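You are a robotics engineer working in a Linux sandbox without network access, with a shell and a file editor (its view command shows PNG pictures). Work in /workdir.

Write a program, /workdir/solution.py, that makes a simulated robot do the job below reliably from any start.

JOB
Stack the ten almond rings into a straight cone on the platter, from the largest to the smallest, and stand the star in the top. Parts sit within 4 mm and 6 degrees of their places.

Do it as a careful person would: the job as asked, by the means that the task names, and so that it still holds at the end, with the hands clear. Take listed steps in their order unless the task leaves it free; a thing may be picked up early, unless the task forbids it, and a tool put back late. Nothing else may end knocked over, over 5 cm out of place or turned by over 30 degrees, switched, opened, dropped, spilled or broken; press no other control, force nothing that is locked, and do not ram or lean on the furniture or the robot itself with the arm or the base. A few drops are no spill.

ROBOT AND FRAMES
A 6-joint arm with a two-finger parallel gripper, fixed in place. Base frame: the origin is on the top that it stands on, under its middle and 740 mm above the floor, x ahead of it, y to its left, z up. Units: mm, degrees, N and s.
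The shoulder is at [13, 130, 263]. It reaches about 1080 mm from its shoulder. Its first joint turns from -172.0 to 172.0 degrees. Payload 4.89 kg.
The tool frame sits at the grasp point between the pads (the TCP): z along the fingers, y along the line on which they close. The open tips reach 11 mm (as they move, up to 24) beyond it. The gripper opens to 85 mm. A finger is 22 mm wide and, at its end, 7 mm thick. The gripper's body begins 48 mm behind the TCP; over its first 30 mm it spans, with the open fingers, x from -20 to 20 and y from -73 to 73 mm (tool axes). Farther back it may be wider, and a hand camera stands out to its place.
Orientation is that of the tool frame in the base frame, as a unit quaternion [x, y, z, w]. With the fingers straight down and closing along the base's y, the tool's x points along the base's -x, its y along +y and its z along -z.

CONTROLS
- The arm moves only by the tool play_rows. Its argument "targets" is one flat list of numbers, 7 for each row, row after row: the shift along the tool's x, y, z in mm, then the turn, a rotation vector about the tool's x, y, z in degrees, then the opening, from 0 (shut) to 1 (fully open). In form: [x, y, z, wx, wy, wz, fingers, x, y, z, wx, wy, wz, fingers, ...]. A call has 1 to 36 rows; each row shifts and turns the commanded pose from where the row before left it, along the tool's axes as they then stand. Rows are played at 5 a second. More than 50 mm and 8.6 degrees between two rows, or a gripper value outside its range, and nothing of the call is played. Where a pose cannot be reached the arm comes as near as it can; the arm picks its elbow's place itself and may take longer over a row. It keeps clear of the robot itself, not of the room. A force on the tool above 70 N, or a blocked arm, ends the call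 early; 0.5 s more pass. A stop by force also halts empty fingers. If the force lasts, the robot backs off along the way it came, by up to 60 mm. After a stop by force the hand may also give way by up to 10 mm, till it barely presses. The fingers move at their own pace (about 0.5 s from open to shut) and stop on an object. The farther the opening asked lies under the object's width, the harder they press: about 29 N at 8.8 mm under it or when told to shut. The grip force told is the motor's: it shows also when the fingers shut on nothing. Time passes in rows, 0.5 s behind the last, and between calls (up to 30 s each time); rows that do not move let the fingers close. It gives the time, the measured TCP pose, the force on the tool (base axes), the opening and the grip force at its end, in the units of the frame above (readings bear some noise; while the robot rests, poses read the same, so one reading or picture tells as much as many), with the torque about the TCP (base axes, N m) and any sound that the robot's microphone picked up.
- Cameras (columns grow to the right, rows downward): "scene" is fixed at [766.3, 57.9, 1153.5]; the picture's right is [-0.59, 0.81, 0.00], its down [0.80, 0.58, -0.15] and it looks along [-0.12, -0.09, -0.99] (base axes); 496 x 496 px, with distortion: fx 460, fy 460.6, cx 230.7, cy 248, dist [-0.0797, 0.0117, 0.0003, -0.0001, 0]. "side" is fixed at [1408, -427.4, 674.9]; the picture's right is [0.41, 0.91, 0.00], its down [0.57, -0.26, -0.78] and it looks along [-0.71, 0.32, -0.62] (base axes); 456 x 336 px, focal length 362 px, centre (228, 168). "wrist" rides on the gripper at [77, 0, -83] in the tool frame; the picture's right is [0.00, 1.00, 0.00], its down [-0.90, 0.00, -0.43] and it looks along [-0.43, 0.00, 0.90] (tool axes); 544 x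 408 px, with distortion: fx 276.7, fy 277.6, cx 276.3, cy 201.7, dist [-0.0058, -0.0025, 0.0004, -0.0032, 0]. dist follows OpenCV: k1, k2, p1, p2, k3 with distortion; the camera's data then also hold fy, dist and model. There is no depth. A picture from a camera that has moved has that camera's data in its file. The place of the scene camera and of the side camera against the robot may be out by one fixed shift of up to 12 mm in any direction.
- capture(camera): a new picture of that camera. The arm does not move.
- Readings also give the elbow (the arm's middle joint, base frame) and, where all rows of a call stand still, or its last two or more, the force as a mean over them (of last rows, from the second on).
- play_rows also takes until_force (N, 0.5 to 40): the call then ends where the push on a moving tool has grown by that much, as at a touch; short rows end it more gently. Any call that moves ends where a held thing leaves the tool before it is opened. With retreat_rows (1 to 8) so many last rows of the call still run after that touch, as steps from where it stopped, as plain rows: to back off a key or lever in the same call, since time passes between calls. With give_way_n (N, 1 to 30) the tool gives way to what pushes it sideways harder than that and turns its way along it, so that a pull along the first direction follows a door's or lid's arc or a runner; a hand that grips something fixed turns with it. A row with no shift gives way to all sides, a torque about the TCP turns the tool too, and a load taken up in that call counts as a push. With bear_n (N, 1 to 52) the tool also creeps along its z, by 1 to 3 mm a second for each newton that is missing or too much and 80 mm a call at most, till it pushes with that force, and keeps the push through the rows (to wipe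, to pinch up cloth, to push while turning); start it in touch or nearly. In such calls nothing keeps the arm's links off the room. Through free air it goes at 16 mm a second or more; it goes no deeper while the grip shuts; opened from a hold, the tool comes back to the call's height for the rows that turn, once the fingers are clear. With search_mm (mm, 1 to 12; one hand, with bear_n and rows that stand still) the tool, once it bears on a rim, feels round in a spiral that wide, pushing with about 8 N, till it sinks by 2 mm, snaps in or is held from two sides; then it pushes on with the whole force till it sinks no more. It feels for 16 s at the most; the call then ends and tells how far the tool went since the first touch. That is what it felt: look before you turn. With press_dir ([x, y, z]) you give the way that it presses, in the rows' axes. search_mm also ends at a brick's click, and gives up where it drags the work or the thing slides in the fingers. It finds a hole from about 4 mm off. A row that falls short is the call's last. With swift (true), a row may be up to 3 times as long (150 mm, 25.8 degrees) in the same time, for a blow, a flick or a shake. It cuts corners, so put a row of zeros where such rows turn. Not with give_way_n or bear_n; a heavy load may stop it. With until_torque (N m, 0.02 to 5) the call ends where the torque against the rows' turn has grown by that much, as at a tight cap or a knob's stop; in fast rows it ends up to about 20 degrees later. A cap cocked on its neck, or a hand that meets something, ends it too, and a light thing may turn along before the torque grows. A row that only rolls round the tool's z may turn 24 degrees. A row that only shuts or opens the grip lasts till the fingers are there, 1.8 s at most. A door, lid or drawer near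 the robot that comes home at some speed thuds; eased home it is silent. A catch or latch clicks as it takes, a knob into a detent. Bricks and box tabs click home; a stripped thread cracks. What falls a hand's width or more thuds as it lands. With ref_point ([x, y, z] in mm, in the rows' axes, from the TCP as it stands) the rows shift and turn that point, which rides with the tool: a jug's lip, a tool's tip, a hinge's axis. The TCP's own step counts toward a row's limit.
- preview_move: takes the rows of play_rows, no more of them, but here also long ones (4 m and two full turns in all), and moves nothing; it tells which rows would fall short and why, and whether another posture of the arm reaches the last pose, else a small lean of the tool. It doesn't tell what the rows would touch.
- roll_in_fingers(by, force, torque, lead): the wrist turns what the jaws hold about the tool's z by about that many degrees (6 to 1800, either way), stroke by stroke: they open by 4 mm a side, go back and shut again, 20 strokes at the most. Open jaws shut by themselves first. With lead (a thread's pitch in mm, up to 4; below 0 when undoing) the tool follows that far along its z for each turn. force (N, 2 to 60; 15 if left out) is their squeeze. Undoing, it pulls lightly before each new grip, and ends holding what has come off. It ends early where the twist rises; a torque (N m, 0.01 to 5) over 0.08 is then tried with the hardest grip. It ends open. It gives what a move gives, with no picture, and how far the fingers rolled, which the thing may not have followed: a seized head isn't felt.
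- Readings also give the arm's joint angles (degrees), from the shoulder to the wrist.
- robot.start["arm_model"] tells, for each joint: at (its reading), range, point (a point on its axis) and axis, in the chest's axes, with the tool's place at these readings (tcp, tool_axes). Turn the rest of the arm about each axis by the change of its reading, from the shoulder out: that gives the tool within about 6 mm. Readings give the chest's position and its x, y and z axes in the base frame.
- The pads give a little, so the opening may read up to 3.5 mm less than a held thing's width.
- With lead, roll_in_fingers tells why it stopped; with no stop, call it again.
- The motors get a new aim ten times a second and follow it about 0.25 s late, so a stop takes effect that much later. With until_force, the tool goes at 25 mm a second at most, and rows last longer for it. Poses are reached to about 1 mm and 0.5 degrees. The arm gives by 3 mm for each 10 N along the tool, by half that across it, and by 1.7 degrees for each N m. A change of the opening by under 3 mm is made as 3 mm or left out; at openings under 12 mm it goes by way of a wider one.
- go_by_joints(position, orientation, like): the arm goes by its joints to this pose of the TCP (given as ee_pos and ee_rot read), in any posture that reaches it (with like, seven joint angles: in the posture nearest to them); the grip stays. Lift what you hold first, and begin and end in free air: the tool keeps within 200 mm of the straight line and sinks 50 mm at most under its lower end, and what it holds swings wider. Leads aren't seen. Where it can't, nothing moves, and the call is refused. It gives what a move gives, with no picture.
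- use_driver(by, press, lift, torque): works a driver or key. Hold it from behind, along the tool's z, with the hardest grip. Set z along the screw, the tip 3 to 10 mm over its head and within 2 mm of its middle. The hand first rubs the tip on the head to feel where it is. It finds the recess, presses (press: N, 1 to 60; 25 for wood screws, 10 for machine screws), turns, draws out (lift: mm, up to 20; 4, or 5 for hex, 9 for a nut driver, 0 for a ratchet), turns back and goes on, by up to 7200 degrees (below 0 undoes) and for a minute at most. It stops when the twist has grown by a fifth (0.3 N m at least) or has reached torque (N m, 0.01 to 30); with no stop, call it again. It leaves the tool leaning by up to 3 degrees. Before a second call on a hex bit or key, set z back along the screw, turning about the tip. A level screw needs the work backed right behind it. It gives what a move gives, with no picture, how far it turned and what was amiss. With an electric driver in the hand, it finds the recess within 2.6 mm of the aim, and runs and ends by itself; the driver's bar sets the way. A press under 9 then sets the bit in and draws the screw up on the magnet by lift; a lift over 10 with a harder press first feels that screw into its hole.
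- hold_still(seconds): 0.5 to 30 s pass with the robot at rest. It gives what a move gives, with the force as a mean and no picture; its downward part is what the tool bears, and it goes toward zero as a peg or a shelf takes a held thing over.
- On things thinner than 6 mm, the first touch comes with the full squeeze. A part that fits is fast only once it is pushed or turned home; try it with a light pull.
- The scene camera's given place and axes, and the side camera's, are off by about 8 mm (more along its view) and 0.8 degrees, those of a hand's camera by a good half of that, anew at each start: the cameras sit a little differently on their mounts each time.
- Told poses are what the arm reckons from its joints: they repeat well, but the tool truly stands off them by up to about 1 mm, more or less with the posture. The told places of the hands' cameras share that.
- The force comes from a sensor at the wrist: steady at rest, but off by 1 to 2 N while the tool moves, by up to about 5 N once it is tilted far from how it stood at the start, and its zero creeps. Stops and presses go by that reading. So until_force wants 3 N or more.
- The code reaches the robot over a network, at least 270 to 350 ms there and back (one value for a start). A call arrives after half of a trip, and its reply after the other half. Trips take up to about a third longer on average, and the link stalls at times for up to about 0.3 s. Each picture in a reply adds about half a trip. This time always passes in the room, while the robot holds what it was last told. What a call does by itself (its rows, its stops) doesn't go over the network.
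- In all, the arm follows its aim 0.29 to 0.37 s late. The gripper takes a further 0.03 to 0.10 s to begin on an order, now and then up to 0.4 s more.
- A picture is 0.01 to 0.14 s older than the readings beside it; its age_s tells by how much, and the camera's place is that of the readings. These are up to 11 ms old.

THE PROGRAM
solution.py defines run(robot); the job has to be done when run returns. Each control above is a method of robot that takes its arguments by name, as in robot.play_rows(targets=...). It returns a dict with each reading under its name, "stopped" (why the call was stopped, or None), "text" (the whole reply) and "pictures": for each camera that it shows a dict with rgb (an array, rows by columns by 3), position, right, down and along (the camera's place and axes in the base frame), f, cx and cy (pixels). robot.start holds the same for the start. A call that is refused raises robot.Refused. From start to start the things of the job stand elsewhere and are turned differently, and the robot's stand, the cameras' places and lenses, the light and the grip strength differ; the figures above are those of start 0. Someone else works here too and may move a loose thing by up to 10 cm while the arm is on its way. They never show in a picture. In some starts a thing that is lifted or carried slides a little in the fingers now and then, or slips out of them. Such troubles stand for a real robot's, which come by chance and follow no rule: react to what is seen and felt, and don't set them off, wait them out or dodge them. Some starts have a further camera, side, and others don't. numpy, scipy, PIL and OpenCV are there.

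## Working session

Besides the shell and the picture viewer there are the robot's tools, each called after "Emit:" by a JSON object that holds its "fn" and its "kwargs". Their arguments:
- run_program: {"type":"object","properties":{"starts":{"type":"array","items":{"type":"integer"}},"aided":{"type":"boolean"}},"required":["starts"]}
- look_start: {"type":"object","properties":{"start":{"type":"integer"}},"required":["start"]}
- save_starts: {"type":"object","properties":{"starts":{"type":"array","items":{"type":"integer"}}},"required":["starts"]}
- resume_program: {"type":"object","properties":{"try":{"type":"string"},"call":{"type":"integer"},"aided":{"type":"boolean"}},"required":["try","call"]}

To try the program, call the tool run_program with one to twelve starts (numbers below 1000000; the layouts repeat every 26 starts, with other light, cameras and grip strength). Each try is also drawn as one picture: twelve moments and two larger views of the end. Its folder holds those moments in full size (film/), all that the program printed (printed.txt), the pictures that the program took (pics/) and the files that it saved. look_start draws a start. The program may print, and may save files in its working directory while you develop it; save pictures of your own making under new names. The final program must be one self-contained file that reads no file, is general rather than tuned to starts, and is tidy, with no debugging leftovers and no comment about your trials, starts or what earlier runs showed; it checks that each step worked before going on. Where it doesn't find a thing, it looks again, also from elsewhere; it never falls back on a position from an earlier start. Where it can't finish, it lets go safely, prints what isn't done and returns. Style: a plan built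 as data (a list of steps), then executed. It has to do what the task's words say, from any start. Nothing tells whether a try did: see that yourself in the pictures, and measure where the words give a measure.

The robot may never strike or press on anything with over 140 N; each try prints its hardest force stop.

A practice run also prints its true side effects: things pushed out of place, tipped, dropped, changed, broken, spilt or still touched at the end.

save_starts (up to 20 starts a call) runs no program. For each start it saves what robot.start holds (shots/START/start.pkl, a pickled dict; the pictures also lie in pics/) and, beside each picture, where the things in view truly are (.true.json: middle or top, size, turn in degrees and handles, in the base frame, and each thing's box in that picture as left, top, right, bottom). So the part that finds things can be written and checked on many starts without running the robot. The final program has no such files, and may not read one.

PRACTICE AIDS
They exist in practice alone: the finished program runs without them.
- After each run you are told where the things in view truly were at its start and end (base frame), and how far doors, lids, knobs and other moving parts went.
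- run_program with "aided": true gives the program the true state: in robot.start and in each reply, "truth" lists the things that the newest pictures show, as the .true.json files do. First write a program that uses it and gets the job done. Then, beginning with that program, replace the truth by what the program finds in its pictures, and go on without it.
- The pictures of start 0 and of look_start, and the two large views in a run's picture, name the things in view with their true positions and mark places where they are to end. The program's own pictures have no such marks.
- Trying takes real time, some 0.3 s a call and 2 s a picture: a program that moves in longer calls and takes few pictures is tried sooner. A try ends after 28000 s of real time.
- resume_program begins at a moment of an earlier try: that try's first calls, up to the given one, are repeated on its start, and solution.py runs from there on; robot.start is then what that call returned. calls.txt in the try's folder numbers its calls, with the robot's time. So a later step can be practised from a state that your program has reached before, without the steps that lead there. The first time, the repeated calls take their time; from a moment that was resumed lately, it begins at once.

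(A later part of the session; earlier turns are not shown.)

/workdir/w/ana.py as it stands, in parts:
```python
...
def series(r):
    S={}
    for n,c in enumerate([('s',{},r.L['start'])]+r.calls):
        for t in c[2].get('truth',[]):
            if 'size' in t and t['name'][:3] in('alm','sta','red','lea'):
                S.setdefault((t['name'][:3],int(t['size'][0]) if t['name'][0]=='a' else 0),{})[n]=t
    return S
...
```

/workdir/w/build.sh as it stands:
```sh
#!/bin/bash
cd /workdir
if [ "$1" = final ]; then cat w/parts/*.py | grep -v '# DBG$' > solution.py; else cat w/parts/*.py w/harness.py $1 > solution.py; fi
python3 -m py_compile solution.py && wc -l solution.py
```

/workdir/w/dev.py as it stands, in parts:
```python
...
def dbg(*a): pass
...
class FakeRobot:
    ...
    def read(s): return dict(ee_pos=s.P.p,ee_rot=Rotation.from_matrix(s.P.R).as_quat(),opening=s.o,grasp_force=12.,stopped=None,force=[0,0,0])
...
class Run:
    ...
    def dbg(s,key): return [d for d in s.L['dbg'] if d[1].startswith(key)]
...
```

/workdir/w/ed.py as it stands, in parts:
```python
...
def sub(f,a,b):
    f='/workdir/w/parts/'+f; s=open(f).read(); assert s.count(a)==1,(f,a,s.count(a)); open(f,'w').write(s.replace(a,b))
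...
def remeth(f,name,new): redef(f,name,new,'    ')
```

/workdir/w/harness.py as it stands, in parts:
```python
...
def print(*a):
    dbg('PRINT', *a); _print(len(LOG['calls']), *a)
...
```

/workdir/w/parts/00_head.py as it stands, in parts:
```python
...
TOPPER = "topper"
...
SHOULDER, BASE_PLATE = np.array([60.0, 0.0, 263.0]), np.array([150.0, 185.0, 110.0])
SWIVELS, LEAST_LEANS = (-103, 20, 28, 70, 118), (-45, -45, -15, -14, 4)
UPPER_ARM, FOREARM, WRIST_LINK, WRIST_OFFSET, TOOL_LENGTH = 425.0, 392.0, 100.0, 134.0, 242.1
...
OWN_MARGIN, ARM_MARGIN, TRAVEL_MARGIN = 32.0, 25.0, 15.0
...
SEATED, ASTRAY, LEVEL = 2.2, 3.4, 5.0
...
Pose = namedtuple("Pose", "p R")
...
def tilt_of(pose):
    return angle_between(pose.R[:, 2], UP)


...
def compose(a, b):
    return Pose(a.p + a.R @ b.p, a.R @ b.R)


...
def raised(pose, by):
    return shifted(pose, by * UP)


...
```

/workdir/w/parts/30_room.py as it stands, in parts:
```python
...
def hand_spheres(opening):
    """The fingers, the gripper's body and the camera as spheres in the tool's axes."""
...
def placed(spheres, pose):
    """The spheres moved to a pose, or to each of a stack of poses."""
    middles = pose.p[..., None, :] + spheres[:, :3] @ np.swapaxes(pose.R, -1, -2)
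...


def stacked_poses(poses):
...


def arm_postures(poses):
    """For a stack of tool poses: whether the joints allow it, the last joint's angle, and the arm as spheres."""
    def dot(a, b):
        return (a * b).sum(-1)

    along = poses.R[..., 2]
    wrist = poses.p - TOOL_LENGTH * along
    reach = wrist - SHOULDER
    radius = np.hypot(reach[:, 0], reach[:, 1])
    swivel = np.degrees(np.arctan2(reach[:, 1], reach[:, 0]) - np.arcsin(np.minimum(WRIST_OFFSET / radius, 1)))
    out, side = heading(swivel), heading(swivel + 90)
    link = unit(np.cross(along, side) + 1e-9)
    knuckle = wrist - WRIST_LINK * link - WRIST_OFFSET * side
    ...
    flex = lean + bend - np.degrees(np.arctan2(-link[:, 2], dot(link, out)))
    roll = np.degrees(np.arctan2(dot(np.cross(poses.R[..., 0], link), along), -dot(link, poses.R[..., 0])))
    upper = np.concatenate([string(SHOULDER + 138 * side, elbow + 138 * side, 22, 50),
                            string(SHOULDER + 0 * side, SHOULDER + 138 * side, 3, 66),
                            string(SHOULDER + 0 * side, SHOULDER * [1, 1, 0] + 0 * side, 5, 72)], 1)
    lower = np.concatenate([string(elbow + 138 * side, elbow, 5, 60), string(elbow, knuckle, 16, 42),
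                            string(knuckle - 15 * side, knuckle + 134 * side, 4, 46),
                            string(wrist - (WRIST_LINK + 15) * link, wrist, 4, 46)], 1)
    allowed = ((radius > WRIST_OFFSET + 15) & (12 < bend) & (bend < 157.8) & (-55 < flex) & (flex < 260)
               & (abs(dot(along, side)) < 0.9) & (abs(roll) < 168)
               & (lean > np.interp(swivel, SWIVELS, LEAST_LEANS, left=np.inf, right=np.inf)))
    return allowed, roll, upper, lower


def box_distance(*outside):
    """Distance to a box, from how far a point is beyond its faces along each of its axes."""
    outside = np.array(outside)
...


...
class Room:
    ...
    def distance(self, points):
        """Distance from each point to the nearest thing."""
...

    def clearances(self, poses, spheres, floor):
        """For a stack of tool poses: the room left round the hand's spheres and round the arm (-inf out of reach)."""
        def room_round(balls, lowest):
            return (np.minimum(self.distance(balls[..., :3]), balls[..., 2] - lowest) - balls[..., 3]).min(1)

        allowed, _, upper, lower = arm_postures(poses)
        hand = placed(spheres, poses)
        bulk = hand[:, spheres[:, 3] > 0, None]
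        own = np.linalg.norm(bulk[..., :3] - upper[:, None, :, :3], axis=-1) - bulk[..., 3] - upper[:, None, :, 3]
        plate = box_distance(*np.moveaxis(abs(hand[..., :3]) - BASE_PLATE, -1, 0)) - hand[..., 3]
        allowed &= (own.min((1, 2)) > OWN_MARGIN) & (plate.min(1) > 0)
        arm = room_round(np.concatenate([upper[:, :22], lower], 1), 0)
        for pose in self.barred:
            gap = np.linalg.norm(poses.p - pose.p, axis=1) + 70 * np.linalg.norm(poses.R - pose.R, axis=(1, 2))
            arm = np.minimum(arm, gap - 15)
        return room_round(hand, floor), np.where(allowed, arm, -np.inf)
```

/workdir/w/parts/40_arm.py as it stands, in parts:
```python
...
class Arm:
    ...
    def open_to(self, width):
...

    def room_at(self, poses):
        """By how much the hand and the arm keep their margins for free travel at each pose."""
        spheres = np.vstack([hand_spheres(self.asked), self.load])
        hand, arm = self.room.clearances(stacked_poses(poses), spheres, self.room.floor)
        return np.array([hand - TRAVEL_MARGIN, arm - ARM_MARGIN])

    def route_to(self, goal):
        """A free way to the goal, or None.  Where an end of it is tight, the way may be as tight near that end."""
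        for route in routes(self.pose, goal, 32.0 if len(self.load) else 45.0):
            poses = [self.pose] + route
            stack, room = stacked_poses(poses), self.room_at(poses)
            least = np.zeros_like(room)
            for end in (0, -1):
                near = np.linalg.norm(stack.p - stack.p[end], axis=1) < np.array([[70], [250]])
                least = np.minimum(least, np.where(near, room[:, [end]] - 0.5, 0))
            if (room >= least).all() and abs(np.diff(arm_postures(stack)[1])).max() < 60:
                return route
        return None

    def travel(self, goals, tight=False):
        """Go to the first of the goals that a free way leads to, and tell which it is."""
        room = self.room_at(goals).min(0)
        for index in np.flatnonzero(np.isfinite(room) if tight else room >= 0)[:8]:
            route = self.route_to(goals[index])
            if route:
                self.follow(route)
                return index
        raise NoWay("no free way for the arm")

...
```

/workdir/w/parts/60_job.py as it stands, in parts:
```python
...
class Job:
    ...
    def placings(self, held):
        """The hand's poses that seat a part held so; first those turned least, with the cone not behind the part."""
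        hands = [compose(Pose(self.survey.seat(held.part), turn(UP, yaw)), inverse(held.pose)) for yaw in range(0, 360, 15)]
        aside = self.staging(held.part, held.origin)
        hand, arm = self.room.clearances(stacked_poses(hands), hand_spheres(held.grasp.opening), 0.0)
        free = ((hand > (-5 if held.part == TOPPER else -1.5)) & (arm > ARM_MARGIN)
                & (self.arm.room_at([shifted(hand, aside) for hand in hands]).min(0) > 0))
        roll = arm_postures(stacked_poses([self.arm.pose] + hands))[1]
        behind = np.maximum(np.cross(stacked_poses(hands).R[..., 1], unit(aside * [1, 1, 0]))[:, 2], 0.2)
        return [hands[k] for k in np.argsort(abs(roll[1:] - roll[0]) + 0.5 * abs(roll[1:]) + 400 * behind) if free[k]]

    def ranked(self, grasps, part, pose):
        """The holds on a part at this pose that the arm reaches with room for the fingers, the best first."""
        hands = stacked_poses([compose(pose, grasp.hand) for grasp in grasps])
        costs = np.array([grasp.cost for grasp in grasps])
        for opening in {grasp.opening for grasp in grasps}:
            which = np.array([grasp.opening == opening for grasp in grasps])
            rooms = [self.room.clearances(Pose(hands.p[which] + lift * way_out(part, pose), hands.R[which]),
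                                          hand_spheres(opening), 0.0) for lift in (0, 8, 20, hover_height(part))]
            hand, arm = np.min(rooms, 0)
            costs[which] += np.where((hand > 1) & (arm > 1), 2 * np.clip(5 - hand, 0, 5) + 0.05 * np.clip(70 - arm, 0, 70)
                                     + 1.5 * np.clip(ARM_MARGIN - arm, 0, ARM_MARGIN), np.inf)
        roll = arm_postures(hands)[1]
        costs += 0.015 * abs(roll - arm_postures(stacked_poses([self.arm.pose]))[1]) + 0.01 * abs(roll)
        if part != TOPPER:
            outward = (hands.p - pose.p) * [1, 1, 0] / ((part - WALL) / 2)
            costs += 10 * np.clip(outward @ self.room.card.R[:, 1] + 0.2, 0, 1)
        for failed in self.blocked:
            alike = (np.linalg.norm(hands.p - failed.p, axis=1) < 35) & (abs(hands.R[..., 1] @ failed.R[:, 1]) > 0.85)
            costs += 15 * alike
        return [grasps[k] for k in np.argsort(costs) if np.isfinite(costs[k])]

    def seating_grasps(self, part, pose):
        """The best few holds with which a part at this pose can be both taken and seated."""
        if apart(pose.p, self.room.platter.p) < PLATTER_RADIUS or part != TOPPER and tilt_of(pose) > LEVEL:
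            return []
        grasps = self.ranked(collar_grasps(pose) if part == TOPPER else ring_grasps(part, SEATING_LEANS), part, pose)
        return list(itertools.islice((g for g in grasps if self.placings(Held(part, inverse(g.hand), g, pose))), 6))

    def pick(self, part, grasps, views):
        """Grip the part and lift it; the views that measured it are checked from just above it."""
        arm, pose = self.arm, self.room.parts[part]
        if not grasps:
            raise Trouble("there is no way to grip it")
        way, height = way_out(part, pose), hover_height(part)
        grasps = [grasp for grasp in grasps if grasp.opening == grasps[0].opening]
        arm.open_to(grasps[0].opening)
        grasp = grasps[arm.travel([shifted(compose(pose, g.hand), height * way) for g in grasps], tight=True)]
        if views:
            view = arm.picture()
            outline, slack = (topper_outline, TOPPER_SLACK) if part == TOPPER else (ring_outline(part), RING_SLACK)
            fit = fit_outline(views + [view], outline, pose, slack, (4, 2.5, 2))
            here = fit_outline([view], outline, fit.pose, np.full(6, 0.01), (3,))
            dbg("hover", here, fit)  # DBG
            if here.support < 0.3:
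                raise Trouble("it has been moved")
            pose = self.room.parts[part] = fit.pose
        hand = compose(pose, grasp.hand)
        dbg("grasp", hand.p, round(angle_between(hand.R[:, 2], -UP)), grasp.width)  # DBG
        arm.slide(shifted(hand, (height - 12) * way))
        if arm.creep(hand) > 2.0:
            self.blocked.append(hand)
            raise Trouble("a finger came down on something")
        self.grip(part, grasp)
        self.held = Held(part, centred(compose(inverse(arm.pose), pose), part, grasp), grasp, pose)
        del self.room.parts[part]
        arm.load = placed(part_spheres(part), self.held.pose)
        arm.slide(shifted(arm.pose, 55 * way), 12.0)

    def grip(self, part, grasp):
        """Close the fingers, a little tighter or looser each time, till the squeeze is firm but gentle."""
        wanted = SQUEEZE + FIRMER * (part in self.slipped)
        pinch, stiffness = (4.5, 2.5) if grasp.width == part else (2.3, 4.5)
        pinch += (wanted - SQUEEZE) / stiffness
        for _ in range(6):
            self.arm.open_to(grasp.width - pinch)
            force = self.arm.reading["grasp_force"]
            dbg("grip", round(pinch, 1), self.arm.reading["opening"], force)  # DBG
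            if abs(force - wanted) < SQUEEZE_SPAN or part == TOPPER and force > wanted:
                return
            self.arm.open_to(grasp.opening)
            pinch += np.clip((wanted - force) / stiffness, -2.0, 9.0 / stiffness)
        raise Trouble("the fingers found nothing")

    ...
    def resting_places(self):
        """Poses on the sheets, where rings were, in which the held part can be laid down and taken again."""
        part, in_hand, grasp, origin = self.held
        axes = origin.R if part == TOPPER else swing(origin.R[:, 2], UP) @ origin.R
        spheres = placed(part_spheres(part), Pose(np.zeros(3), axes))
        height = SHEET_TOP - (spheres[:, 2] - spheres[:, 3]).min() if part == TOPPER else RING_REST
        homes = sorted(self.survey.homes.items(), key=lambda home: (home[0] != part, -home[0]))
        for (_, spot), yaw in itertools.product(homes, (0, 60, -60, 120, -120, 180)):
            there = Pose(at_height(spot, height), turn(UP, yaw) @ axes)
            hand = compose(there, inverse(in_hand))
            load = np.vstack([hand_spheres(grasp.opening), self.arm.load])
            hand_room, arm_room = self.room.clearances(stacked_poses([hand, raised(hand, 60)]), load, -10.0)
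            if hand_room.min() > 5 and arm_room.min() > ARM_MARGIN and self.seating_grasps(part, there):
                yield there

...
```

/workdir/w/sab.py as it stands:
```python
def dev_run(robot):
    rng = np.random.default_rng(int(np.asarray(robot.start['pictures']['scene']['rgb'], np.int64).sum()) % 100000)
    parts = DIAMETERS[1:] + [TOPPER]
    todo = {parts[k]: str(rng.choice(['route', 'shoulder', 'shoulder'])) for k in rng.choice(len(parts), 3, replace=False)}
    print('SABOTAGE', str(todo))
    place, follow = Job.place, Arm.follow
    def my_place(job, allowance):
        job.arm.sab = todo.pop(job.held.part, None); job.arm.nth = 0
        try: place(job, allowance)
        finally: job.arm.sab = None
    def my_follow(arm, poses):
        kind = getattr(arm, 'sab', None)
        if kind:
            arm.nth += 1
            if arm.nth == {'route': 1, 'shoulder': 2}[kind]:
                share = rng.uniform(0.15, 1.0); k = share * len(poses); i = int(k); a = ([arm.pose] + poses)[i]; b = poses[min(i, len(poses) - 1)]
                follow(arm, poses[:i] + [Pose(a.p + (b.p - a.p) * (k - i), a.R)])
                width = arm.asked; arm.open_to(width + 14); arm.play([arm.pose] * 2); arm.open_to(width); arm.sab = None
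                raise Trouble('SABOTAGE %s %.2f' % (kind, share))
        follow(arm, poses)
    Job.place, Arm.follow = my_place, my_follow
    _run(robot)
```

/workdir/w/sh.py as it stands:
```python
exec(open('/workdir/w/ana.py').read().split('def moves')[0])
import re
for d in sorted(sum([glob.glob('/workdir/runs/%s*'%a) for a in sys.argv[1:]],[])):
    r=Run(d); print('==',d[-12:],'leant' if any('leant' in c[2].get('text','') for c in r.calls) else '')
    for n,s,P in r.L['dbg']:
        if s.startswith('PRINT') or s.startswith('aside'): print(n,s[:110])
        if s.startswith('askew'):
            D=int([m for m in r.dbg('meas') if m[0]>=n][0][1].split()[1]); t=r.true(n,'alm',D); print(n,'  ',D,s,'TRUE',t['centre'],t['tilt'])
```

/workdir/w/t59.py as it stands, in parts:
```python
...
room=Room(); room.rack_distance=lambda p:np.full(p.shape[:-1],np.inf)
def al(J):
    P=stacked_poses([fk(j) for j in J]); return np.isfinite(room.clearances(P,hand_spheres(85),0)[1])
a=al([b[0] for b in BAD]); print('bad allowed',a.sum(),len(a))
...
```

```bash
cd /workdir/w && awk '$1>196 && $1<214' ../runs/023_start81/dbg.txt | cut -c1-200; awk '$1>148 && $1<171' ../runs/023_start85/dbg.txt | cut -c1-200; awk '$1>418' ../runs/023_start85/dbg.txt | grep -v low | cut -c1-160; cat > t65.py <<'E'
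exec(open('ana.py').read().split('def moves')[0])
r=Run('81')
for k,s in series(r).items():
    last=None; out=[]
    for n in sorted(s):
        c=s[n]['centre']
        if c!=last and n<230: out.append((n,c))
        last=c
    print(k,out)
E
python3 t65.py
```

```text
197 plat <[526.3 -8.2 0.80] t0.0 s1.00 v0.90>
197 check <[526.4 -8.1 53.5] t0.0 s1.00 v1.00> 0.1
203 cone <[526.2 -8.5 0.66] t0.0 s0.71 v1.00> <[525.6 -8.8 15.9] t0.0 s0.67 v1.00> <[525.4 -10.0 28.2] t0.0 s0.86 v1.00> <[525.5 -9.3 41.1] t0.0 s0.96 v1.00> <[525.9 -8.4 54.1] t0.0 s0.95 v1.00>
205 meas 102 <[370.2 100.8 11.4] t0.7 s0.93 v1.00>
208 hover <[370.2 100.8 11.5] t0.6 s0.88 v0.78> <[370.2 100.8 11.5] t0.6 s0.91 v0.90>
208 grasp [412.0 112.0 31.9] 1 15.0
210 low [-0.18 -0.14 8.9] [0.20 0.30 1.4] row's line, as far along as the tool got
212 low [0.12 0.66 8.6] [1.0 0.20 1.8] row's line, as far along as the tool got
212 PRINT stack the 102 mm ring: a finger came down on something
149 cone <[506.7 -32.4 0.30] t0.0 s0.67 v1.00> <[508.4 -32.8 15.6] t0.0 s0.69 v1.00> <[506.9 -33.2 27.8] t0.0 s0.88 v1.00> <[506.4 -33.0 40.7] t0.0 s0.90 v1.00>
151 plat <[506.3 -32.7 -0.04] t0.0 s1.00 v0.88>
151 check <[506.0 -33.0 40.5] t0.0 s1.00 v1.00> 0.4
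153 meas 112 <[621.1 -169.3 10.7] t0.4 s0.92 v1.00>
156 hover <[621.1 -169.4 10.7] t0.3 s0.90 v0.79> <[621.1 -169.4 10.7] t0.3 s0.91 v0.90>
156 grasp [667.9 -182.0 30.6] 0 15.0
158 low [0.31 0.80 0.06] [-1.1 0.00 1.1] None
159 grip 3.2 15.6 8.7
161 grip 5.0 15.2 13.2
163 grip 5.9 15.2 20.9
165 grip 5.0 15.2 12.8
167 grip 5.9 15.2 21.4
169 grip 5.0 15.2 13.5
170 PRINT stack the 112 mm ring: the fingers found nothing
419 PRINT stand the star in the top: SABOTAGE route 0.60
419 lost topper [395.1 183.8 129.5] t0.4
426 meas topper <[394.8 183.7 3.8] t0.1 s0.95 v1.00>
432 cone <[506.7 -32.4 0.39] t0.0 s0.71 v1.00> <[508.6 -32.9 16.1] t0.0 s0.69 v1.00> <[506.9 -33.3 27.9] t0.0 s0.80 v1.00> <[506.5 -33.0 40.9] t0.0 s0.88 v1.00>
434 plat <[506.2 -32.7 -0.04] t0.0 s1.00 v0.97>
434 check <[506.5 -32.6 131.5] t0.0 s1.00 v1.00> 0.4
440 meas topper <[394.8 183.6 3.9] t0.1 s0.94 v1.00>
443 hover <[394.8 183.6 3.9] t0.1 s0.94 v1.00> <[394.8 183.6 3.9] t0.1 s0.92 v1.00>
443 grasp [394.8 183.7 39.7] 0 34.0
446 grip 3.2 34.0 5.1
448 grip 5.2 34.0 20.4
451 inhand [456.9 67.5 173.8] t0.2 <[456.8 67.4 172.9] t0.3 s0.96 v0.53>
453 plat <[506.6 -32.8 -0.04] t0.0 s0.88 v0.98>
455 down -0.2 [-0.90 0.10 1.3] [507.6 -33.1 125.8] t0.3
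463 crown [507.0 -32.6 126.0] t0.0 <[507.7 -33.5 126.2] t0.2 s0.96 v1.00>
469 cone <[506.4 -32.4 0.42] t0.0 s0.71 v1.00> <[508.1 -32.8 16.2] t0.0 s0.66 v1.00> <[506.1 -33.6 27.6] t0.0 s0.76 v1.00> <[505.9 -33.1 40.7] t0.0 s0.85 v1.00>
471 PRINT The cone is stacked and the star stands in its top.
('red', 0) [(0, [526.0, -8.0, 7.0])]
('alm', 142) [(0, [760.0, -265.0, 10.0]), (37, [760.0, -264.0, 10.0]), (40, [759.0, -264.0, 65.0]), (41, [638.0, -131.0, 61.0]), (43, [525.0, -9.0, 42.0]), (44, [525.0, -9.0, 41.0]), (45, [526.0, -8.0, 21.0]), (46, [526.0, -9.0, 14.0])]
('alm', 132) [(0, [257.0, 209.0, 10.0]), (58, [257.0, 211.0, 10.0]), (59, [256.0, 211.0, 65.0]), (60, [312.0, 164.0, 69.0]), (61, [312.0, 165.0, 23.0]), (90, [313.0, 165.0, 23.0]), (93, [313.0, 165.0, 78.0]), (94, [400.0, 93.0, 75.0]), (95, [400.0, 93.0, 74.0]), (96, [526.0, -9.0, 54.0]), (98, [526.0, -9.0, 34.0]), (99, [526.0, -10.0, 27.0])]
('alm', 122) [(0, [477.0, 227.0, 10.0]), (111, [477.0, 226.0, 10.0]), (114, [477.0, 226.0, 65.0]), (115, [494.0, 144.0, 86.0]), (117, [496.0, 134.0, 86.0]), (118, [495.0, 132.0, 16.0]), (137, [495.0, 133.0, 17.0]), (138, [496.0, 133.0, 16.0]), (140, [494.0, 136.0, 72.0]), (141, [478.0, 229.0, 70.0]), (142, [477.0, 227.0, 35.0]), (143, [478.0, 228.0, 11.0]), (144, [477.0, 228.0, 14.0]), (145, [477.0, 228.0, 11.0]), (146, [477.0, 228.0, 10.0]), (166, [478.0, 228.0, 66.0]), (167, [494.0, 144.0, 87.0]), (168, [494.0, 145.0, 87.0]), (169, [525.0, -8.0, 67.0]), (170, [525.0, -8.0, 68.0]), (171, [525.0, -8.0, 48.0]), (172, [526.0, -9.0, 40.0])]
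('alm', 112) [(0, [642.0, -161.0, 10.0]), (184, [644.0, -162.0, 10.0]), (186, [644.0, -162.0, 11.0]), (187, [643.0, -161.0, 65.0]), (188, [618.0, -128.0, 100.0]), (190, [527.0, -8.0, 82.0]), (191, [527.0, -8.0, 81.0]), (192, [526.0, -9.0, 60.0]), (193, [526.0, -8.0, 54.0]), (194, [526.0, -8.0, 53.0])]
('alm', 102) [(0, [370.0, 101.0, 10.0]), (209, [390.0, 143.0, 10.0]), (210, [394.0, 152.0, 10.0])]
('alm', 92) [(0, [795.0, -61.0, 10.0])]
('alm', 82) [(0, [365.0, 304.0, 10.0])]
('alm', 72) [(0, [943.0, -99.0, 9.0])]
('alm', 62) [(0, [760.0, -265.0, 10.0])]
('alm', 52) [(0, [257.0, 209.0, 10.0])]
('sta', 0) [(0, [390.0, 453.0, 33.0])]
('lea', 0) [(6, [384.0, -222.0, 133.0])]
```

```bash
cd /workdir/w && cat > e.py <<'E'
exec(open('ed.py').read())
sub('30_room.py','''    """For a stack of tool poses: whether the joints allow it, the last joint's angle, and the arm as spheres."""
    def dot(a, b):
        return (a * b).sum(-1)
''','''    """For a stack of tool poses: the play left to the joints, the last joint's angle, and the arm as spheres."""
    def dot(a, b):
        return (a * b).sum(-1)

    def within(value, low, high):
        return np.minimum(value - low, high - value)
''')
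sub('30_room.py','''    allowed = ((radius > WRIST_OFFSET + 15) & (12 < bend) & (bend < 157.8) & (-55 < flex) & (flex < 260)
               & (abs(dot(along, side)) < 0.9) & (abs(roll) < 168)
               & (lean > np.interp(swivel, SWIVELS, LEAST_LEANS, left=np.inf, right=np.inf)))
    return allowed, roll, upper, lower
''','''    angles = [within(swivel, SWIVELS[0], SWIVELS[-1]), lean - np.interp(swivel, SWIVELS, LEAST_LEANS),
              within(flex, -55, 260), within(np.degrees(np.arcsin(dot(along, side).clip(-1, 1))), -64, 64),
              within(roll, -168, 168)]
    play = np.min([4 * np.min(angles, 0), within(np.hypot(ahead, above), *SPANS), radius - WRIST_OFFSET - 15], 0)
    return play, roll, upper, lower
''')
sub('00_head.py','''SWIVELS, LEAST_LEANS = (-103, 20, 28, 70, 118), (-45, -45, -15, -14, 4)''','''SWIVELS, LEAST_LEANS, SPANS = (-103, 20, 28, 70, 118), (-45, -45, -15, -14, 4), (161.0, 812.0)''')
remeth('30_room.py','clearances','''
    def clearances(self, poses, spheres, floor):
        """For a stack of tool poses: the room round the hand's spheres, the room round the arm, and the arm's play.

        The play is below zero where the joints or the robot's own body do not allow the pose.
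        """
        def room_round(balls, lowest):
            return (np.minimum(self.distance(balls[..., :3]), balls[..., 2] - lowest) - balls[..., 3]).min(1)

        play, _, upper, lower = arm_postures(poses)
        hand = placed(spheres, poses)
        bulk = hand[:, spheres[:, 3] > 0, None]
        own = np.linalg.norm(bulk[..., :3] - upper[:, None, :, :3], axis=-1) - bulk[..., 3] - upper[:, None, :, 3]
        plate = box_distance(*np.moveaxis(abs(hand[..., :3]) - BASE_PLATE, -1, 0)) - hand[..., 3]
        barred = [np.linalg.norm(poses.p - pose.p, axis=1) + 70 * np.linalg.norm(poses.R - pose.R, axis=(1, 2)) - 35
                  for pose in self.barred]
        play = np.min([play, own.min((1, 2)) - OWN_MARGIN, plate.min(1), *barred], 0)
        return np.array([room_round(hand, floor), room_round(np.concatenate([upper[:, :22], lower], 1), 0), play])
''')
remeth('40_arm.py','room_at','''
    def room_at(self, poses):
        """By how much the hand, the arm and its joints keep their margins for free travel at each pose."""
        spheres = np.vstack([hand_spheres(self.asked), self.load])
        return self.room.clearances(stacked_poses(poses), spheres, self.room.floor) - [[TRAVEL_MARGIN], [ARM_MARGIN], [0]]
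''')
sub('40_arm.py','np.array([[70], [250]])','np.array([[70], [250], [250]])')
sub('40_arm.py','''        room = self.room_at(goals).min(0)
        for index in np.flatnonzero(np.isfinite(room) if tight else room >= 0)[:8]:''','''        room = self.room_at(goals)
        for index in np.flatnonzero((room[-1] if tight else room.min(0)) >= 0)[:8]:''')
sub('60_job.py','''        hand, arm = self.room.clearances(stacked_poses(hands), hand_spheres(held.grasp.opening), 0.0)
        free = ((hand > (-5 if held.part == TOPPER else -1.5)) & (arm > ARM_MARGIN)
''','''        hand, arm, play = self.room.clearances(stacked_poses(hands), hand_spheres(held.grasp.opening), 0.0)
        free = ((hand > (-5 if held.part == TOPPER else -1.5)) & (arm > ARM_MARGIN) & (play > 5)
''')
sub('60_job.py','''            hand, arm = np.min(rooms, 0)
            costs[which] += np.where((hand > 1) & (arm > 1), 2 * np.clip(5 - hand, 0, 5) + 0.05 * np.clip(70 - arm, 0, 70)
                                     + 1.5 * np.clip(ARM_MARGIN - arm, 0, ARM_MARGIN), np.inf)
''','''            hand, arm, play = np.min(rooms, 0)
            tightness = (np.interp(hand, (0, 5), (10, 0)) + np.interp(arm, (0, ARM_MARGIN, 70), (41, 2, 0))
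                         + np.interp(play, (0, 8), (4, 0)))
            costs[which] += np.where((hand > 1) & (arm > 1) & (play > 0), tightness, np.inf)
''')
sub('60_job.py','''            hand_room, arm_room = self.room.clearances(stacked_poses([hand, raised(hand, 60)]), load, -10.0)
            if hand_room.min() > 5 and arm_room.min() > ARM_MARGIN and self.seating_grasps(part, there):''','''            room = self.room.clearances(stacked_poses([hand, raised(hand, 60)]), load, -10.0)
            if (room.min(1) > [5, ARM_MARGIN, 3]).all() and self.seating_grasps(part, there):''')
sub('60_job.py','''        homes = sorted(self.survey.homes.items(), key=lambda home: (home[0] != part, -home[0]))
        for (_, spot), yaw in itertools.product(homes, (0, 60, -60, 120, -120, 180)):''','''        homes = [spot for _, spot in sorted(self.survey.homes.items(), reverse=True)]
        for spot, yaw in itertools.product(homes, (0, 60, -60, 120, -120, 180)):''')
sub('60_job.py','part != TOPPER and tilt_of(pose) > LEVEL:','part != TOPPER and tilt_of(pose) > 2 * LEVEL:')
sub('60_job.py','''        hand = compose(pose, grasp.hand)
        dbg("grasp"''','''        hand = compose(pose, grasp.hand)
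        if part != TOPPER:
            hand = Pose(hand.p, arm.pose.R)
        dbg("grasp"''')
sub('60_job.py','''        for _ in range(6):
            self.arm.open_to(grasp.width - pinch)''','''        for attempt in range(6):
            self.arm.open_to(grasp.width - pinch)''')
sub('60_job.py','''-2.0, 9.0 / stiffness)
''','''-2.0, 9.0 / stiffness) * 0.75 ** attempt
''')
E
python3 e.py; grep -n "arm_postures\|clearances" parts/*.py | cut -c1-150; sed -i 's/np.isfinite(room.clearances(P,hand_spheres(85),0)\[1\])/room.clearances(P,hand_spheres(85),0)[2]>0/' t59.py; python3 t59.py | cut -c1-100; python3 ksim.py | sed 's/c-*[0-9]*>[-+0-9]* //g'
```

```text
parts/30_room.py:40:def arm_postures(poses):
parts/30_room.py:134:    def clearances(self, poses, spheres, floor):
parts/30_room.py:142:        play, _, upper, lower = arm_postures(poses)
parts/40_arm.py:111:        return self.room.clearances(stacked_poses(poses), spheres, self.room.floor) - [[TRAVEL_MARGIN], [ARM_MARGIN], [0]]
parts/40_arm.py:122:            if (room >= least).all() and abs(np.diff(arm_postures(stack)[1])).max() < 60:
parts/40_arm.py:153:        way = 1 if arm_postures(stacked_poses([self.pose]))[1][0] > 0 else -1
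parts/60_job.py:216:        hand, arm, play = self.room.clearances(stacked_poses(hands), hand_spheres(held.grasp.opening), 0.0)
parts/60_job.py:219:        roll = arm_postures(stacked_poses([self.arm.pose] + hands))[1]
parts/60_job.py:229:            rooms = [self.room.clearances(Pose(hands.p[which] + lift * way_out(part, pose), hands.R[which]),
parts/60_job.py:235:        roll = arm_postures(hands)[1]
parts/60_job.py:236:        costs += 0.015 * abs(roll - arm_postures(stacked_poses([self.arm.pose]))[1]) + 0.01 * abs(roll)
parts/60_job.py:366:            room = self.room.clearances(stacked_poses([hand, raised(hand, 60)]), load, -10.0)
bad allowed 5 188
[ -92.   16.  133.   94.  118. -120.] [  72. -200.  131.] row 32: the arm would meet the robot's bod
[-99.  24. 142. 136. 114. -79.] [  56. -249.   32.] row 30: the arm would meet the robot's body; sho
[-98.  22. 137. 126. 112. -79.] [  68. -259.   46.] row 32: the arm would meet the robot's body; sho
[ -98.   -2.  149.  123.  120. -150.] [  44. -203.  127.] row 34: the arm would meet the robot's bod
[ -74.   23.  134.  109.  115. -124.] [ 152. -212.   74.] row 27: the arm would meet the robot's bod
ok allowed 0.9202031193326079
0 132/15 72a/15 52a/20 rows 1044 7s
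1 fetch [615. 184.  11.] 52a/5 toppera/60 rows 1097 7s
2 52a/5 toppera/60 rows 1033 6s
3 52a/5 rows 1028 6s
4 72a/10 rows 1134 7s
5 132/20 fetch [ 725. -371.   10.] rows 1101 7s
6 132/10 52a/20 toppera/60 rows 1055 6s
7 52a/10 rows 1024 6s
8 72a/5 52a/15 rows 1017 6s
9 toppera/30 rows 1032 6s
10 72a/10 52a/5 toppera/60 rows 1083 6s
11 132/10 72a/5 52a/20 toppera/60 rows 1052 5s
12 fetch [ 336. -230.   20.] toppera/40 rows 1139 8s
13 52a/10 rows 1035 6s
14 52a/10 rows 1064 6s
15 72a/5 52a/10 rows 1023 5s
16 132/10 72a/10 52a/20 rows 1078 6s
17 fetch [599. 191.  10.] rows 1080 6s
18 52a/10 rows 1048 6s
19 72a/5 52a/10 rows 1042 6s
20 52a/10 rows 1041 6s
21 72a/10 62a/5 toppera/60 rows 1061 5s
22 132/10 52a/20 rows 1056 6s
23 72a/5 52a/5 rows 1050 6s
24 102/5 72a/10 rows 1045 5s
25 132/5 52a/15 rows 1021 5s
```

```bash
cd /workdir && sed -i "s/share = rng.uniform(0.15, 1.0)/share = rng.uniform(0.15 if kind == 'route' else 0.5, 1.0)/; s/parts = DIAMETERS\[1:\] + \[TOPPER\]/parts = DIAMETERS[1:] + [TOPPER] * 3/; s/rng.choice(len(parts), 3, replace=False)/rng.choice(len(parts), 4, replace=False)/" w/sab.py && w/build.sh w/sab.py
```

```text
1661 solution.py
```

Emit:
{"fn": "run_program", "kwargs": {"starts": [104,98,100,101], "aided": true}}

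```text
start 104: the program ran to its end; ended at 946 s after 495 calls; force stops 0; side effects: none; picture: runs/024_start104/film.png
truly, at the start (base frame, mm): red rimmed platter middle [534.0, -135.0, 7.0], turned 142.0 degrees; almond ring middle [760.0, -407.0, 10.0], turned 135.0 degrees; almond ring middle [257.0, 80.0, 10.0], turned 174.0 degrees; almond ring middle [477.0, 95.0, 10.0], turned -149.0 degrees; almond ring middle [642.0, -303.0, 10.0], turned -114.0 degrees; almond ring middle [369.0, -30.0, 10.0], turned -75.0 degrees; almond ring middle [793.0, -117.0, 10.0], turned 167.0 degrees; almond ring middle [366.0, 174.0, 10.0], turned -1.0 degrees; almond ring middle [970.0, -298.0, 10.0], turned 92.0 degrees; almond ring middle [760.0, -407.0, 10.0], turned 71.0 degrees; almond ring middle [257.0, 80.0, 10.0], turned 110.0 degrees; star topper middle [470.0, 237.0, 33.0], turned 132.0 degrees; lined cookie sheet middle [361.0, 86.0, 7.0], turned 137.0 degrees
truly, at the end (base frame, mm): red rimmed platter middle [534.0, -135.0, 7.0], turned 142.0 degrees; almond ring middle [535.0, -135.0, 14.0], turned 150.0 degrees; almond ring middle [534.0, -135.0, 27.0], turned -180.0 degrees; almond ring middle [534.0, -135.0, 40.0], turned 17.0 degrees; almond ring middle [534.0, -135.0, 53.0], turned -99.0 degrees; almond ring middle [534.0, -136.0, 66.0], turned -75.0 degrees; almond ring middle [534.0, -136.0, 79.0], turned 152.0 degrees; almond ring middle [535.0, -135.0, 92.0], turned -47.0 degrees; almond ring middle [534.0, -135.0, 105.0], turned 93.0 degrees; almond ring middle [534.0, -135.0, 118.0], turned 88.0 degrees; almond ring middle [534.0, -136.0, 131.0], turned 140.0 degrees; star topper middle [535.0, -134.0,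 159.0], turned 90.0 degrees; leaflet middle [368.0, -348.0, 133.0], turned 133.0 degrees; lined cookie sheet middle [361.0, 86.0, 7.0], turned 137.0 degrees
0 SABOTAGE {132: 'shoulder', 72: 'route', 122: 'shoulder', 102: 'route'}
71 stack the 132 mm ring: SABOTAGE shoulder 0.91
107 stack the 132 mm ring: stopped in row 5: the held thing left the tool; the commanded pose is now the measured one
166 stack the 122 mm ring: SABOTAGE shoulder 0.79
267 stack the 102 mm ring: SABOTAGE route 0.64
370 stack the 72 mm ring: SABOTAGE route 0.53
495 The cone is stacked and the star stands in its top.

start 98: the program ran to its end; ended at 1034 s after 548 calls; force stops 0; side effects: none; picture: runs/024_start98/film.png
truly, at the start (base frame, mm): red rimmed platter middle [490.0, -42.0, 7.0], turned 138.0 degrees; almond ring middle [725.0, -301.0, 10.0], turned 135.0 degrees; almond ring middle [234.0, 197.0, 10.0], turned 173.0 degrees; almond ring middle [455.0, 208.0, 10.0], turned -150.0 degrees; almond ring middle [607.0, -197.0, 10.0], turned -114.0 degrees; almond ring middle [345.0, 85.0, 10.0], turned -76.0 degrees; almond ring middle [767.0, -81.0, 10.0], turned -42.0 degrees; almond ring middle [345.0, 289.0, 10.0], turned -2.0 degrees; almond ring middle [917.0, -239.0, 9.0], turned -106.0 degrees; almond ring middle [725.0, -301.0, 10.0], turned 71.0 degrees; almond ring middle [234.0, 197.0, 10.0], turned 109.0 degrees; star topper middle [278.0, 354.0, 37.0], turned 19.0 degrees; leaflet middle [319.0, -227.0, 133.0], turned 134.0 degrees; lined cookie sheet middle [728.0, -198.0, 7.0], turned 135.0 degrees
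truly, at the end (base frame, mm): red rimmed platter middle [490.0, -42.0, 7.0], turned 138.0 degrees; almond ring middle [489.0, -42.0, 14.0], turned 151.0 degrees; almond ring middle [490.0, -43.0, 27.0], turned 54.0 degrees; almond ring middle [490.0, -42.0, 40.0], turned 166.0 degrees; almond ring middle [491.0, -42.0, 53.0], turned -144.0 degrees; almond ring middle [490.0, -43.0, 66.0], turned -90.0 degrees; almond ring middle [491.0, -43.0, 79.0], turned -75.0 degrees; almond ring middle [490.0, -42.0, 92.0], turned -46.0 degrees; almond ring middle [491.0, -43.0, 105.0], turned -105.0 degrees; almond ring middle [491.0, -43.0, 118.0], turned 105.0 degrees; almond ring middle [491.0, -42.0, 131.0], turned 1.0 degrees; star topper middle [491.0, -42.0, 159.0], turned 16.0 degrees; leaflet middle [319.0, -227.0, 133.0], turned 134.0 degrees; lined cookie sheet middle [338.0, 201.0, 7.0], turned 136.0 degrees
0 SABOTAGE {112: 'shoulder', 62: 'route', 72: 'route', 52: 'shoulder'}
141 stack the 112 mm ring: SABOTAGE shoulder 0.74
238 stack the 92 mm ring: it has been moved
326 stack the 72 mm ring: SABOTAGE route 0.58
389 stack the 62 mm ring: SABOTAGE route 0.72
450 stack the 52 mm ring: SABOTAGE shoulder 0.87
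548 The cone is stacked and the star stands in its top.

start 100: the program ran to its end; ended at 1039 s after 525 calls; force stops 0; side effects: none; picture: runs/024_start100/film.png
truly, at the start (base frame, mm): red rimmed platter middle [468.0, -48.0, 7.0], turned 138.0 degrees; almond ring middle [688.0, -337.0, 10.0], turned 131.0 degrees; almond ring middle [201.0, 173.0, 10.0], turned 172.0 degrees; almond ring middle [421.0, 180.0, 10.0], turned -151.0 degrees; almond ring middle [579.0, -225.0, 10.0], turned -118.0 degrees; almond ring middle [309.0, 59.0, 10.0], turned -77.0 degrees; almond ring middle [709.0, -116.0, 10.0], turned -44.0 degrees; almond ring middle [313.0, 263.0, 10.0], turned -3.0 degrees; almond ring middle [894.0, -226.0, 10.0], turned 89.0 degrees; almond ring middle [688.0, -337.0, 10.0], turned 67.0 degrees; almond ring middle [201.0, 173.0, 10.0], turned 108.0 degrees; star topper middle [311.0, 345.0, 37.0], turned 135.0 degrees; leaflet middle [316.0, -267.0, 133.0], turned 134.0 degrees; lined cookie sheet middle [700.0, -235.0, 7.0], turned 131.0 degrees
truly, at the end (base frame, mm): red rimmed platter middle [468.0, -48.0, 7.0], turned 138.0 degrees; almond ring middle [469.0, -48.0, 14.0], turned 146.0 degrees; almond ring middle [469.0, -46.0, 27.0], turned 53.0 degrees; almond ring middle [467.0, -47.0, 40.0], turned 164.0 degrees; almond ring middle [468.0, -48.0, 53.0], turned -98.0 degrees; almond ring middle [470.0, -48.0, 66.0], turned -102.0 degrees; almond ring middle [470.0, -48.0, 79.0], turned -57.0 degrees; almond ring middle [470.0, -49.0, 92.0], turned -47.0 degrees; almond ring middle [468.0, -48.0, 105.0], turned 43.0 degrees; almond ring middle [467.0, -48.0, 118.0], turned 81.0 degrees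; almond ring middle [468.0, -48.0, 131.0], turned 90.0 degrees; star topper middle [468.0, -47.0, 159.0], turned -117.0 degrees; leaflet middle [316.0, -267.0, 133.0], turned 134.0 degrees; lined cookie sheet middle [304.0, 170.0, 7.0], turned 134.0 degrees
truly, parts that move: brown carton left bottom flap turns from 90 (shut) to 0 (open) degrees: 0 at the start, 0 to 0 on the way, 0 at the end; brown carton left wall turns from 90 (shut) to 0 (open) degrees: 2 at the start, 2 to 2 on the way, 2 at the end; brown carton left top flap turns from 90 (shut) to 0 (open) degrees: 0 at the start, 0 to 0 on the way, 0 at the end
0 SABOTAGE {102: 'route', 72: 'shoulder', 112: 'route', 'topper': 'shoulder'}
125 stack the 112 mm ring: SABOTAGE route 0.60
186 stack the 102 mm ring: SABOTAGE route 0.65
279 stack the 72 mm ring: stopped in row 3: the held thing left the tool; the commanded pose is now the measured one
315 stack the 72 mm ring: SABOTAGE shoulder 0.70
397 stack the 52 mm ring: no free way for the arm
462 stand the star in the top: SABOTAGE shoulder 0.51
525 The cone is stacked and the star stands in its top.

start 101: the program ran to its end; ended at 822 s after 433 calls; force stops 0; side effects: none; picture: runs/024_start101/film.png
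truly, at the start (base frame, mm): red rimmed platter middle [556.0, -35.0, 7.0], turned 138.0 degrees; almond ring middle [795.0, -301.0, 10.0], turned 135.0 degrees; almond ring middle [272.0, 183.0, 10.0], turned 171.0 degrees; almond ring middle [493.0, 183.0, 10.0], turned -152.0 degrees; almond ring middle [677.0, -197.0, 10.0], turned -114.0 degrees; almond ring middle [377.0, 66.0, 10.0], turned -78.0 degrees; almond ring middle [833.0, -50.0, 10.0], turned -162.0 degrees; almond ring middle [388.0, 269.0, 10.0], turned -4.0 degrees; almond ring middle [960.0, -245.0, 10.0], turned 176.0 degrees; almond ring middle [795.0, -301.0, 10.0], turned 71.0 degrees; almond ring middle [272.0, 183.0, 10.0], turned 107.0 degrees; star topper middle [388.0, 352.0, 37.0], turned 134.0 degrees; lined cookie sheet middle [376.0, 182.0, 7.0], turned 134.0 degrees
truly, at the end (base frame, mm): red rimmed platter middle [556.0, -35.0, 7.0], turned 138.0 degrees; almond ring middle [555.0, -35.0, 14.0], turned 148.0 degrees; almond ring middle [557.0, -35.0, 27.0], turned -159.0 degrees; almond ring middle [556.0, -34.0, 40.0], turned 162.0 degrees; almond ring middle [556.0, -36.0, 53.0], turned 157.0 degrees; almond ring middle [557.0, -34.0, 66.0], turned -124.0 degrees; almond ring middle [557.0, -37.0, 79.0], turned -161.0 degrees; almond ring middle [555.0, -36.0, 92.0], turned -50.0 degrees; almond ring middle [557.0, -35.0, 105.0], turned 173.0 degrees; almond ring middle [557.0, -35.0, 118.0], turned 87.0 degrees; almond ring middle [556.0, -35.0, 131.0], turned 137.0 degrees; star topper middle [557.0, -35.0, 159.0], turned 29.0 degrees; leaflet middle [372.0, -210.0, 133.0], turned 134.0 degrees
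0 SABOTAGE {112: 'route', 122: 'shoulder', 'topper': 'route'}
96 stack the 122 mm ring: SABOTAGE shoulder 0.99
168 stack the 112 mm ring: SABOTAGE route 0.99
383 stand the star in the top: SABOTAGE route 0.43
433 The cone is stacked and the star stands in its top.
```

```bash
cd /workdir/w && python3 sh.py 024 | cut -c1-150 | grep -v PRINT
```

```text
== 024_start100 
136    112 askew <[552.5 -189.8 10.4] t0.9 s0.88 v0.93> <[552.6 -189.8 11.0] t0.3 s0.87 v1.00> TRUE [553.0, -190.0, 10.0] 0
197    102 askew <[340.9 39.1 10.4] t0.9 s0.84 v0.82> <[341.1 38.9 11.1] t0.1 s0.87 v1.00> TRUE [341.0, 39.0, 10.0] 0
290    72 askew <[893.5 -225.5 10.6] t1.1 s0.84 v0.92> <[893.5 -225.3 10.9] t0.9 s0.82 v1.00> TRUE [894.0, -225.0, 10.0] 0
328    72 askew <[493.0 -58.1 103.9] t2.0 s0.89 v0.27> <[493.8 -57.6 105.6] t1.1 s0.51 v1.00> TRUE [494.0, -58.0, 105.0] 0
336 aside [421.6 181.2 10.5] t0.0 [421.9 181.3 22.3] t179.8
408    52 askew <[200.3 172.9 10.2] t4.9 s0.73 v0.89> <[200.5 173.0 11.2] t2.1 s0.73 v1.00> TRUE [201.0, 173.0, 10.0] 0
== 024_start101 
111 aside [272.7 182.8 10.5] t0.0 [272.5 235.5 30.0] t179.7
179    112 askew <[648.8 -161.1 10.8] t1.1 s0.91 v0.94> <[648.7 -161.4 11.3] t0.4 s0.89 v1.00> TRUE [649.0, -161.0, 10.0] 0
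== 024_start104 
67 aside [760.2 -405.8 10.5] t0.0 [760.8 -345.3 33.4] t160.0
82    132 askew <[750.2 -392.5 9.5] t1.1 s0.92 v0.90> <[749.6 -392.6 10.7] t0.1 s0.86 v0.99> TRUE [750.0, -393.0, 10.0] 0
118    132 askew <[749.4 -389.9 9.7] t1.1 s0.92 v0.91> <[748.8 -390.1 10.8] t0.1 s0.86 v1.00> TRUE [749.0, -391.0, 10.0] 0
179    122 askew <[529.7 -118.2 40.6] t0.7 s0.95 v0.43> <[529.3 -117.8 40.8] t0.1 s0.67 v0.99> TRUE [529.0, -118.0, 40.0] 0
187 aside [760.2 -405.8 10.5] t0.0 [773.7 -456.6 30.6] t179.8
278    102 askew <[403.7 -49.6 10.1] t0.7 s0.87 v0.94> <[403.6 -49.7 10.8] t0.2 s0.90 v1.00> TRUE [404.0, -50.0, 10.0] 0
381    72 askew <[803.6 -236.0 10.2] t1.4 s0.82 v0.90> <[803.5 -235.9 10.8] t0.5 s0.89 v1.00> TRUE [803.0, -236.0, 10.0] 0
== /024_start98 
154    112 askew <[503.1 -62.2 51.6] t0.7 s0.95 v0.34> <[503.6 -61.9 53.7] t0.2 s0.63 v0.99> TRUE [503.0, -61.0, 53.0] 0
166 aside [456.1 207.1 10.5] t0.0 [496.0 233.1 31.4] t173.0
249    92 askew <[680.8 -121.3 9.6] t0.2 s0.89 v0.95> <[681.0 -121.4 10.7] t0.2 s0.90 v1.00> TRUE [681.0, -121.0, 10.0] 0
337    72 askew <[734.8 -158.5 9.6] t0.3 s0.89 v0.95> <[734.8 -158.4 10.7] t0.2 s0.91 v1.00> TRUE [734.0, -158.0, 10.0] 0
400    62 askew <[608.8 -172.5 9.7] t1.3 s0.86 v0.95> <[609.0 -172.5 10.8] t0.6 s0.86 v1.00> TRUE [609.0, -172.0, 10.0] 0
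465 aside [725.1 -301.6 10.5] t0.0 [725.3 -301.1 27.7] t179.7
```

```bash
cd /workdir/w && awk '$1>50 && $1<72' ../runs/024_start104/dbg.txt | grep -v low| cut -c1-200;  awk '$1>388 && $1<440' ../runs/024_start100/dbg.txt | grep -v "low\|cone"| cut -c1-200; python3 ana2.py i 024
```

```text
52 plat <[533.7 -134.7 0.26] t0.0 s1.00 v0.89>
52 check <[534.5 -134.6 14.5] t0.0 s1.00 v1.00> 0.9
54 meas 132 <[256.7 80.6 11.3] t0.1 s0.98 v0.99>
57 hover <[256.4 80.6 11.0] t0.5 s0.91 v0.72> <[256.4 80.6 11.0] t0.5 s0.95 v0.86>
57 grasp [259.2 139.0 33.4] 15 15.0
60 grip 2.3 14.5 4.6
62 grip 4.2 14.5 9.0
64 grip 4.8 13.9 11.5
67 inhand [407.2 -36.7 74.6] t0.3 <[410.3 -33.2 68.1] t7.3 s0.71 v0.55>
67 aside [760.2 -405.8 10.5] t0.0 [760.8 -345.3 33.4] t160.0
71 PRINT stack the 132 mm ring: SABOTAGE shoulder 0.91
71 lost 132 [746.4 -389.9 70.3] t0.4
389 down -0.6 [0.00 0.20 1.2] [467.1 -47.7 117.8] t0.2
393 plat <[467.0 -47.5 0.32] t0.0 s1.00 v1.00>
393 check <[466.7 -47.7 118.5] t0.0 s1.00 v1.00> 0.3
396 meas 52 <[201.0 173.1 11.0] t1.4 s0.87 v1.00>
397 PRINT stack the 52 mm ring: no free way for the arm
408 askew <[200.3 172.9 10.2] t4.9 s0.73 v0.89> <[200.5 173.0 11.2] t2.1 s0.73 v1.00>
408 meas 52 <[200.5 173.0 11.2] t2.1 s0.73 v1.00>
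416 plat <[467.6 -47.3 0.32] t0.0 s1.00 v1.00>
416 check <[467.2 -47.9 118.5] t0.0 s1.00 v1.00> 0.7
418 meas 52 <[200.9 172.8 11.2] t1.6 s0.88 v1.00>
421 hover <[201.0 172.7 11.5] t2.0 s0.88 v1.00> <[201.0 172.7 11.5] t2.0 s0.88 v1.00>
421 grasp [202.3 173.7 30.3] 19 52
424 grip 4.5 49.2 3.6
426 grip 8.1 47.6 14.5
429 inhand [373.9 28.9 178.9] t0.2 <[372.4 28.2 179.9] t3.0 s0.90 v0.82>
431 plat <[467.6 -47.4 0.32] t0.0 s0.77 v0.77>
433 down 1.0 [-0.30 0.70 1.3] [467.8 -47.1 132.5] t0.1
437 plat <[467.6 -47.3 0.32] t0.0 s1.00 v1.00>
437 check <[466.7 -47.2 131.5] t0.0 s1.00 v1.00> 0.8
024_start100
   142w0 e1 f0 t0/0 s.71 | 132w10 e1 f0 t0/1 s.87 | 132w10 e1 f0 t0/1 s.85 | 122w0 e0 f1 t0/1 s.81 | 112w0 e1 f1 t1/0 s.78 | 102w1 e0 f1 t1/1 s.85 | 92w0 e1 f2 t1/1 s.79 | 82w0 e1 f1 t1/1 s.81 | 72a0 e1 f2 t1/0 s.73 | 72a1 e1 f1 t1/0 s.83 | 62a0 e1 f1 t1/2 s.79 | 52a19 e1 f2 t3/3 s.90 | topa0 e1 f1 t0/1 s.00 | topa39 e3 f1 t0/1 s.98
024_start101
   142w0 e1 f1 t0/1 s.63 | 132w0 e1 f1 t1/0 s.58 | 122w0 e1 f0 t1/1 s.66 | 122w1 e1 f1 t1/1 s.75 | 112w1 e2 f2 t2/2 s.64 | 102w0 e1 f2 t0/1 s.75 | 92w1 e1 f2 t1/2 s.62 | 82w1 e1 f2 t1/2 s.76 | 72a5 e0 f1 t0/0 s.81 | 62a0 e0 f2 t1/1 s.91 | 52a9 e2 f2 t1/1 s.94 | topa0 e1 f1 t0/1 s.93
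024_start104
   142w0 e1 f2 t0/1 s.78 | 132w15 e9 f1 t7/7 s.71 | 132w0 e1 f1 t0/1 s.71 | 122w0 e1 f1 t0/1 s.77 | 122w1 e1 f2 t1/2 s.74 | 112w1 e1 f1 t1/1 s.84 | 102w1 e1 f1 t1/1 s.81 | 92w1 e1 f2 t1/2 s.80 | 82w1 e1 f2 t0/1 s.85 | 72a1 e1 f1 t0/0 s.80 | 62a1 e2 f1 t1/1 s.85 | 52a20 e0 f3 t2/2 s.91 | topa0 e1 f1 t1/1 s.00
/024_start98
   142w1 e1 f2 t1/1 s.80 | 142w0 e1 f1 t0/1 s.86 | 132w0 e1 f1 t0/0 s.72 | 122w0 e1 f1 t0/1 s.84 | 112w0 e1 f2 t0/1 s.76 | 112w0 e1 f1 t0/0 s.76 | 102w0 e1 f2 t1/1 s.80 | 92w0 e1 f2 t1/1 s.74 | 82w0 e1 f1 t1/2 s.85 | 72a0 e0 f1 t1/1 s.80 | 62a0 e0 f1 t1/1 s.78 | 52a10 e1 f2 t1/3 s.87 | 52a0 e1 f1 t1/1 s.90 | topa0 e1 f1 t1/1 s.95
```

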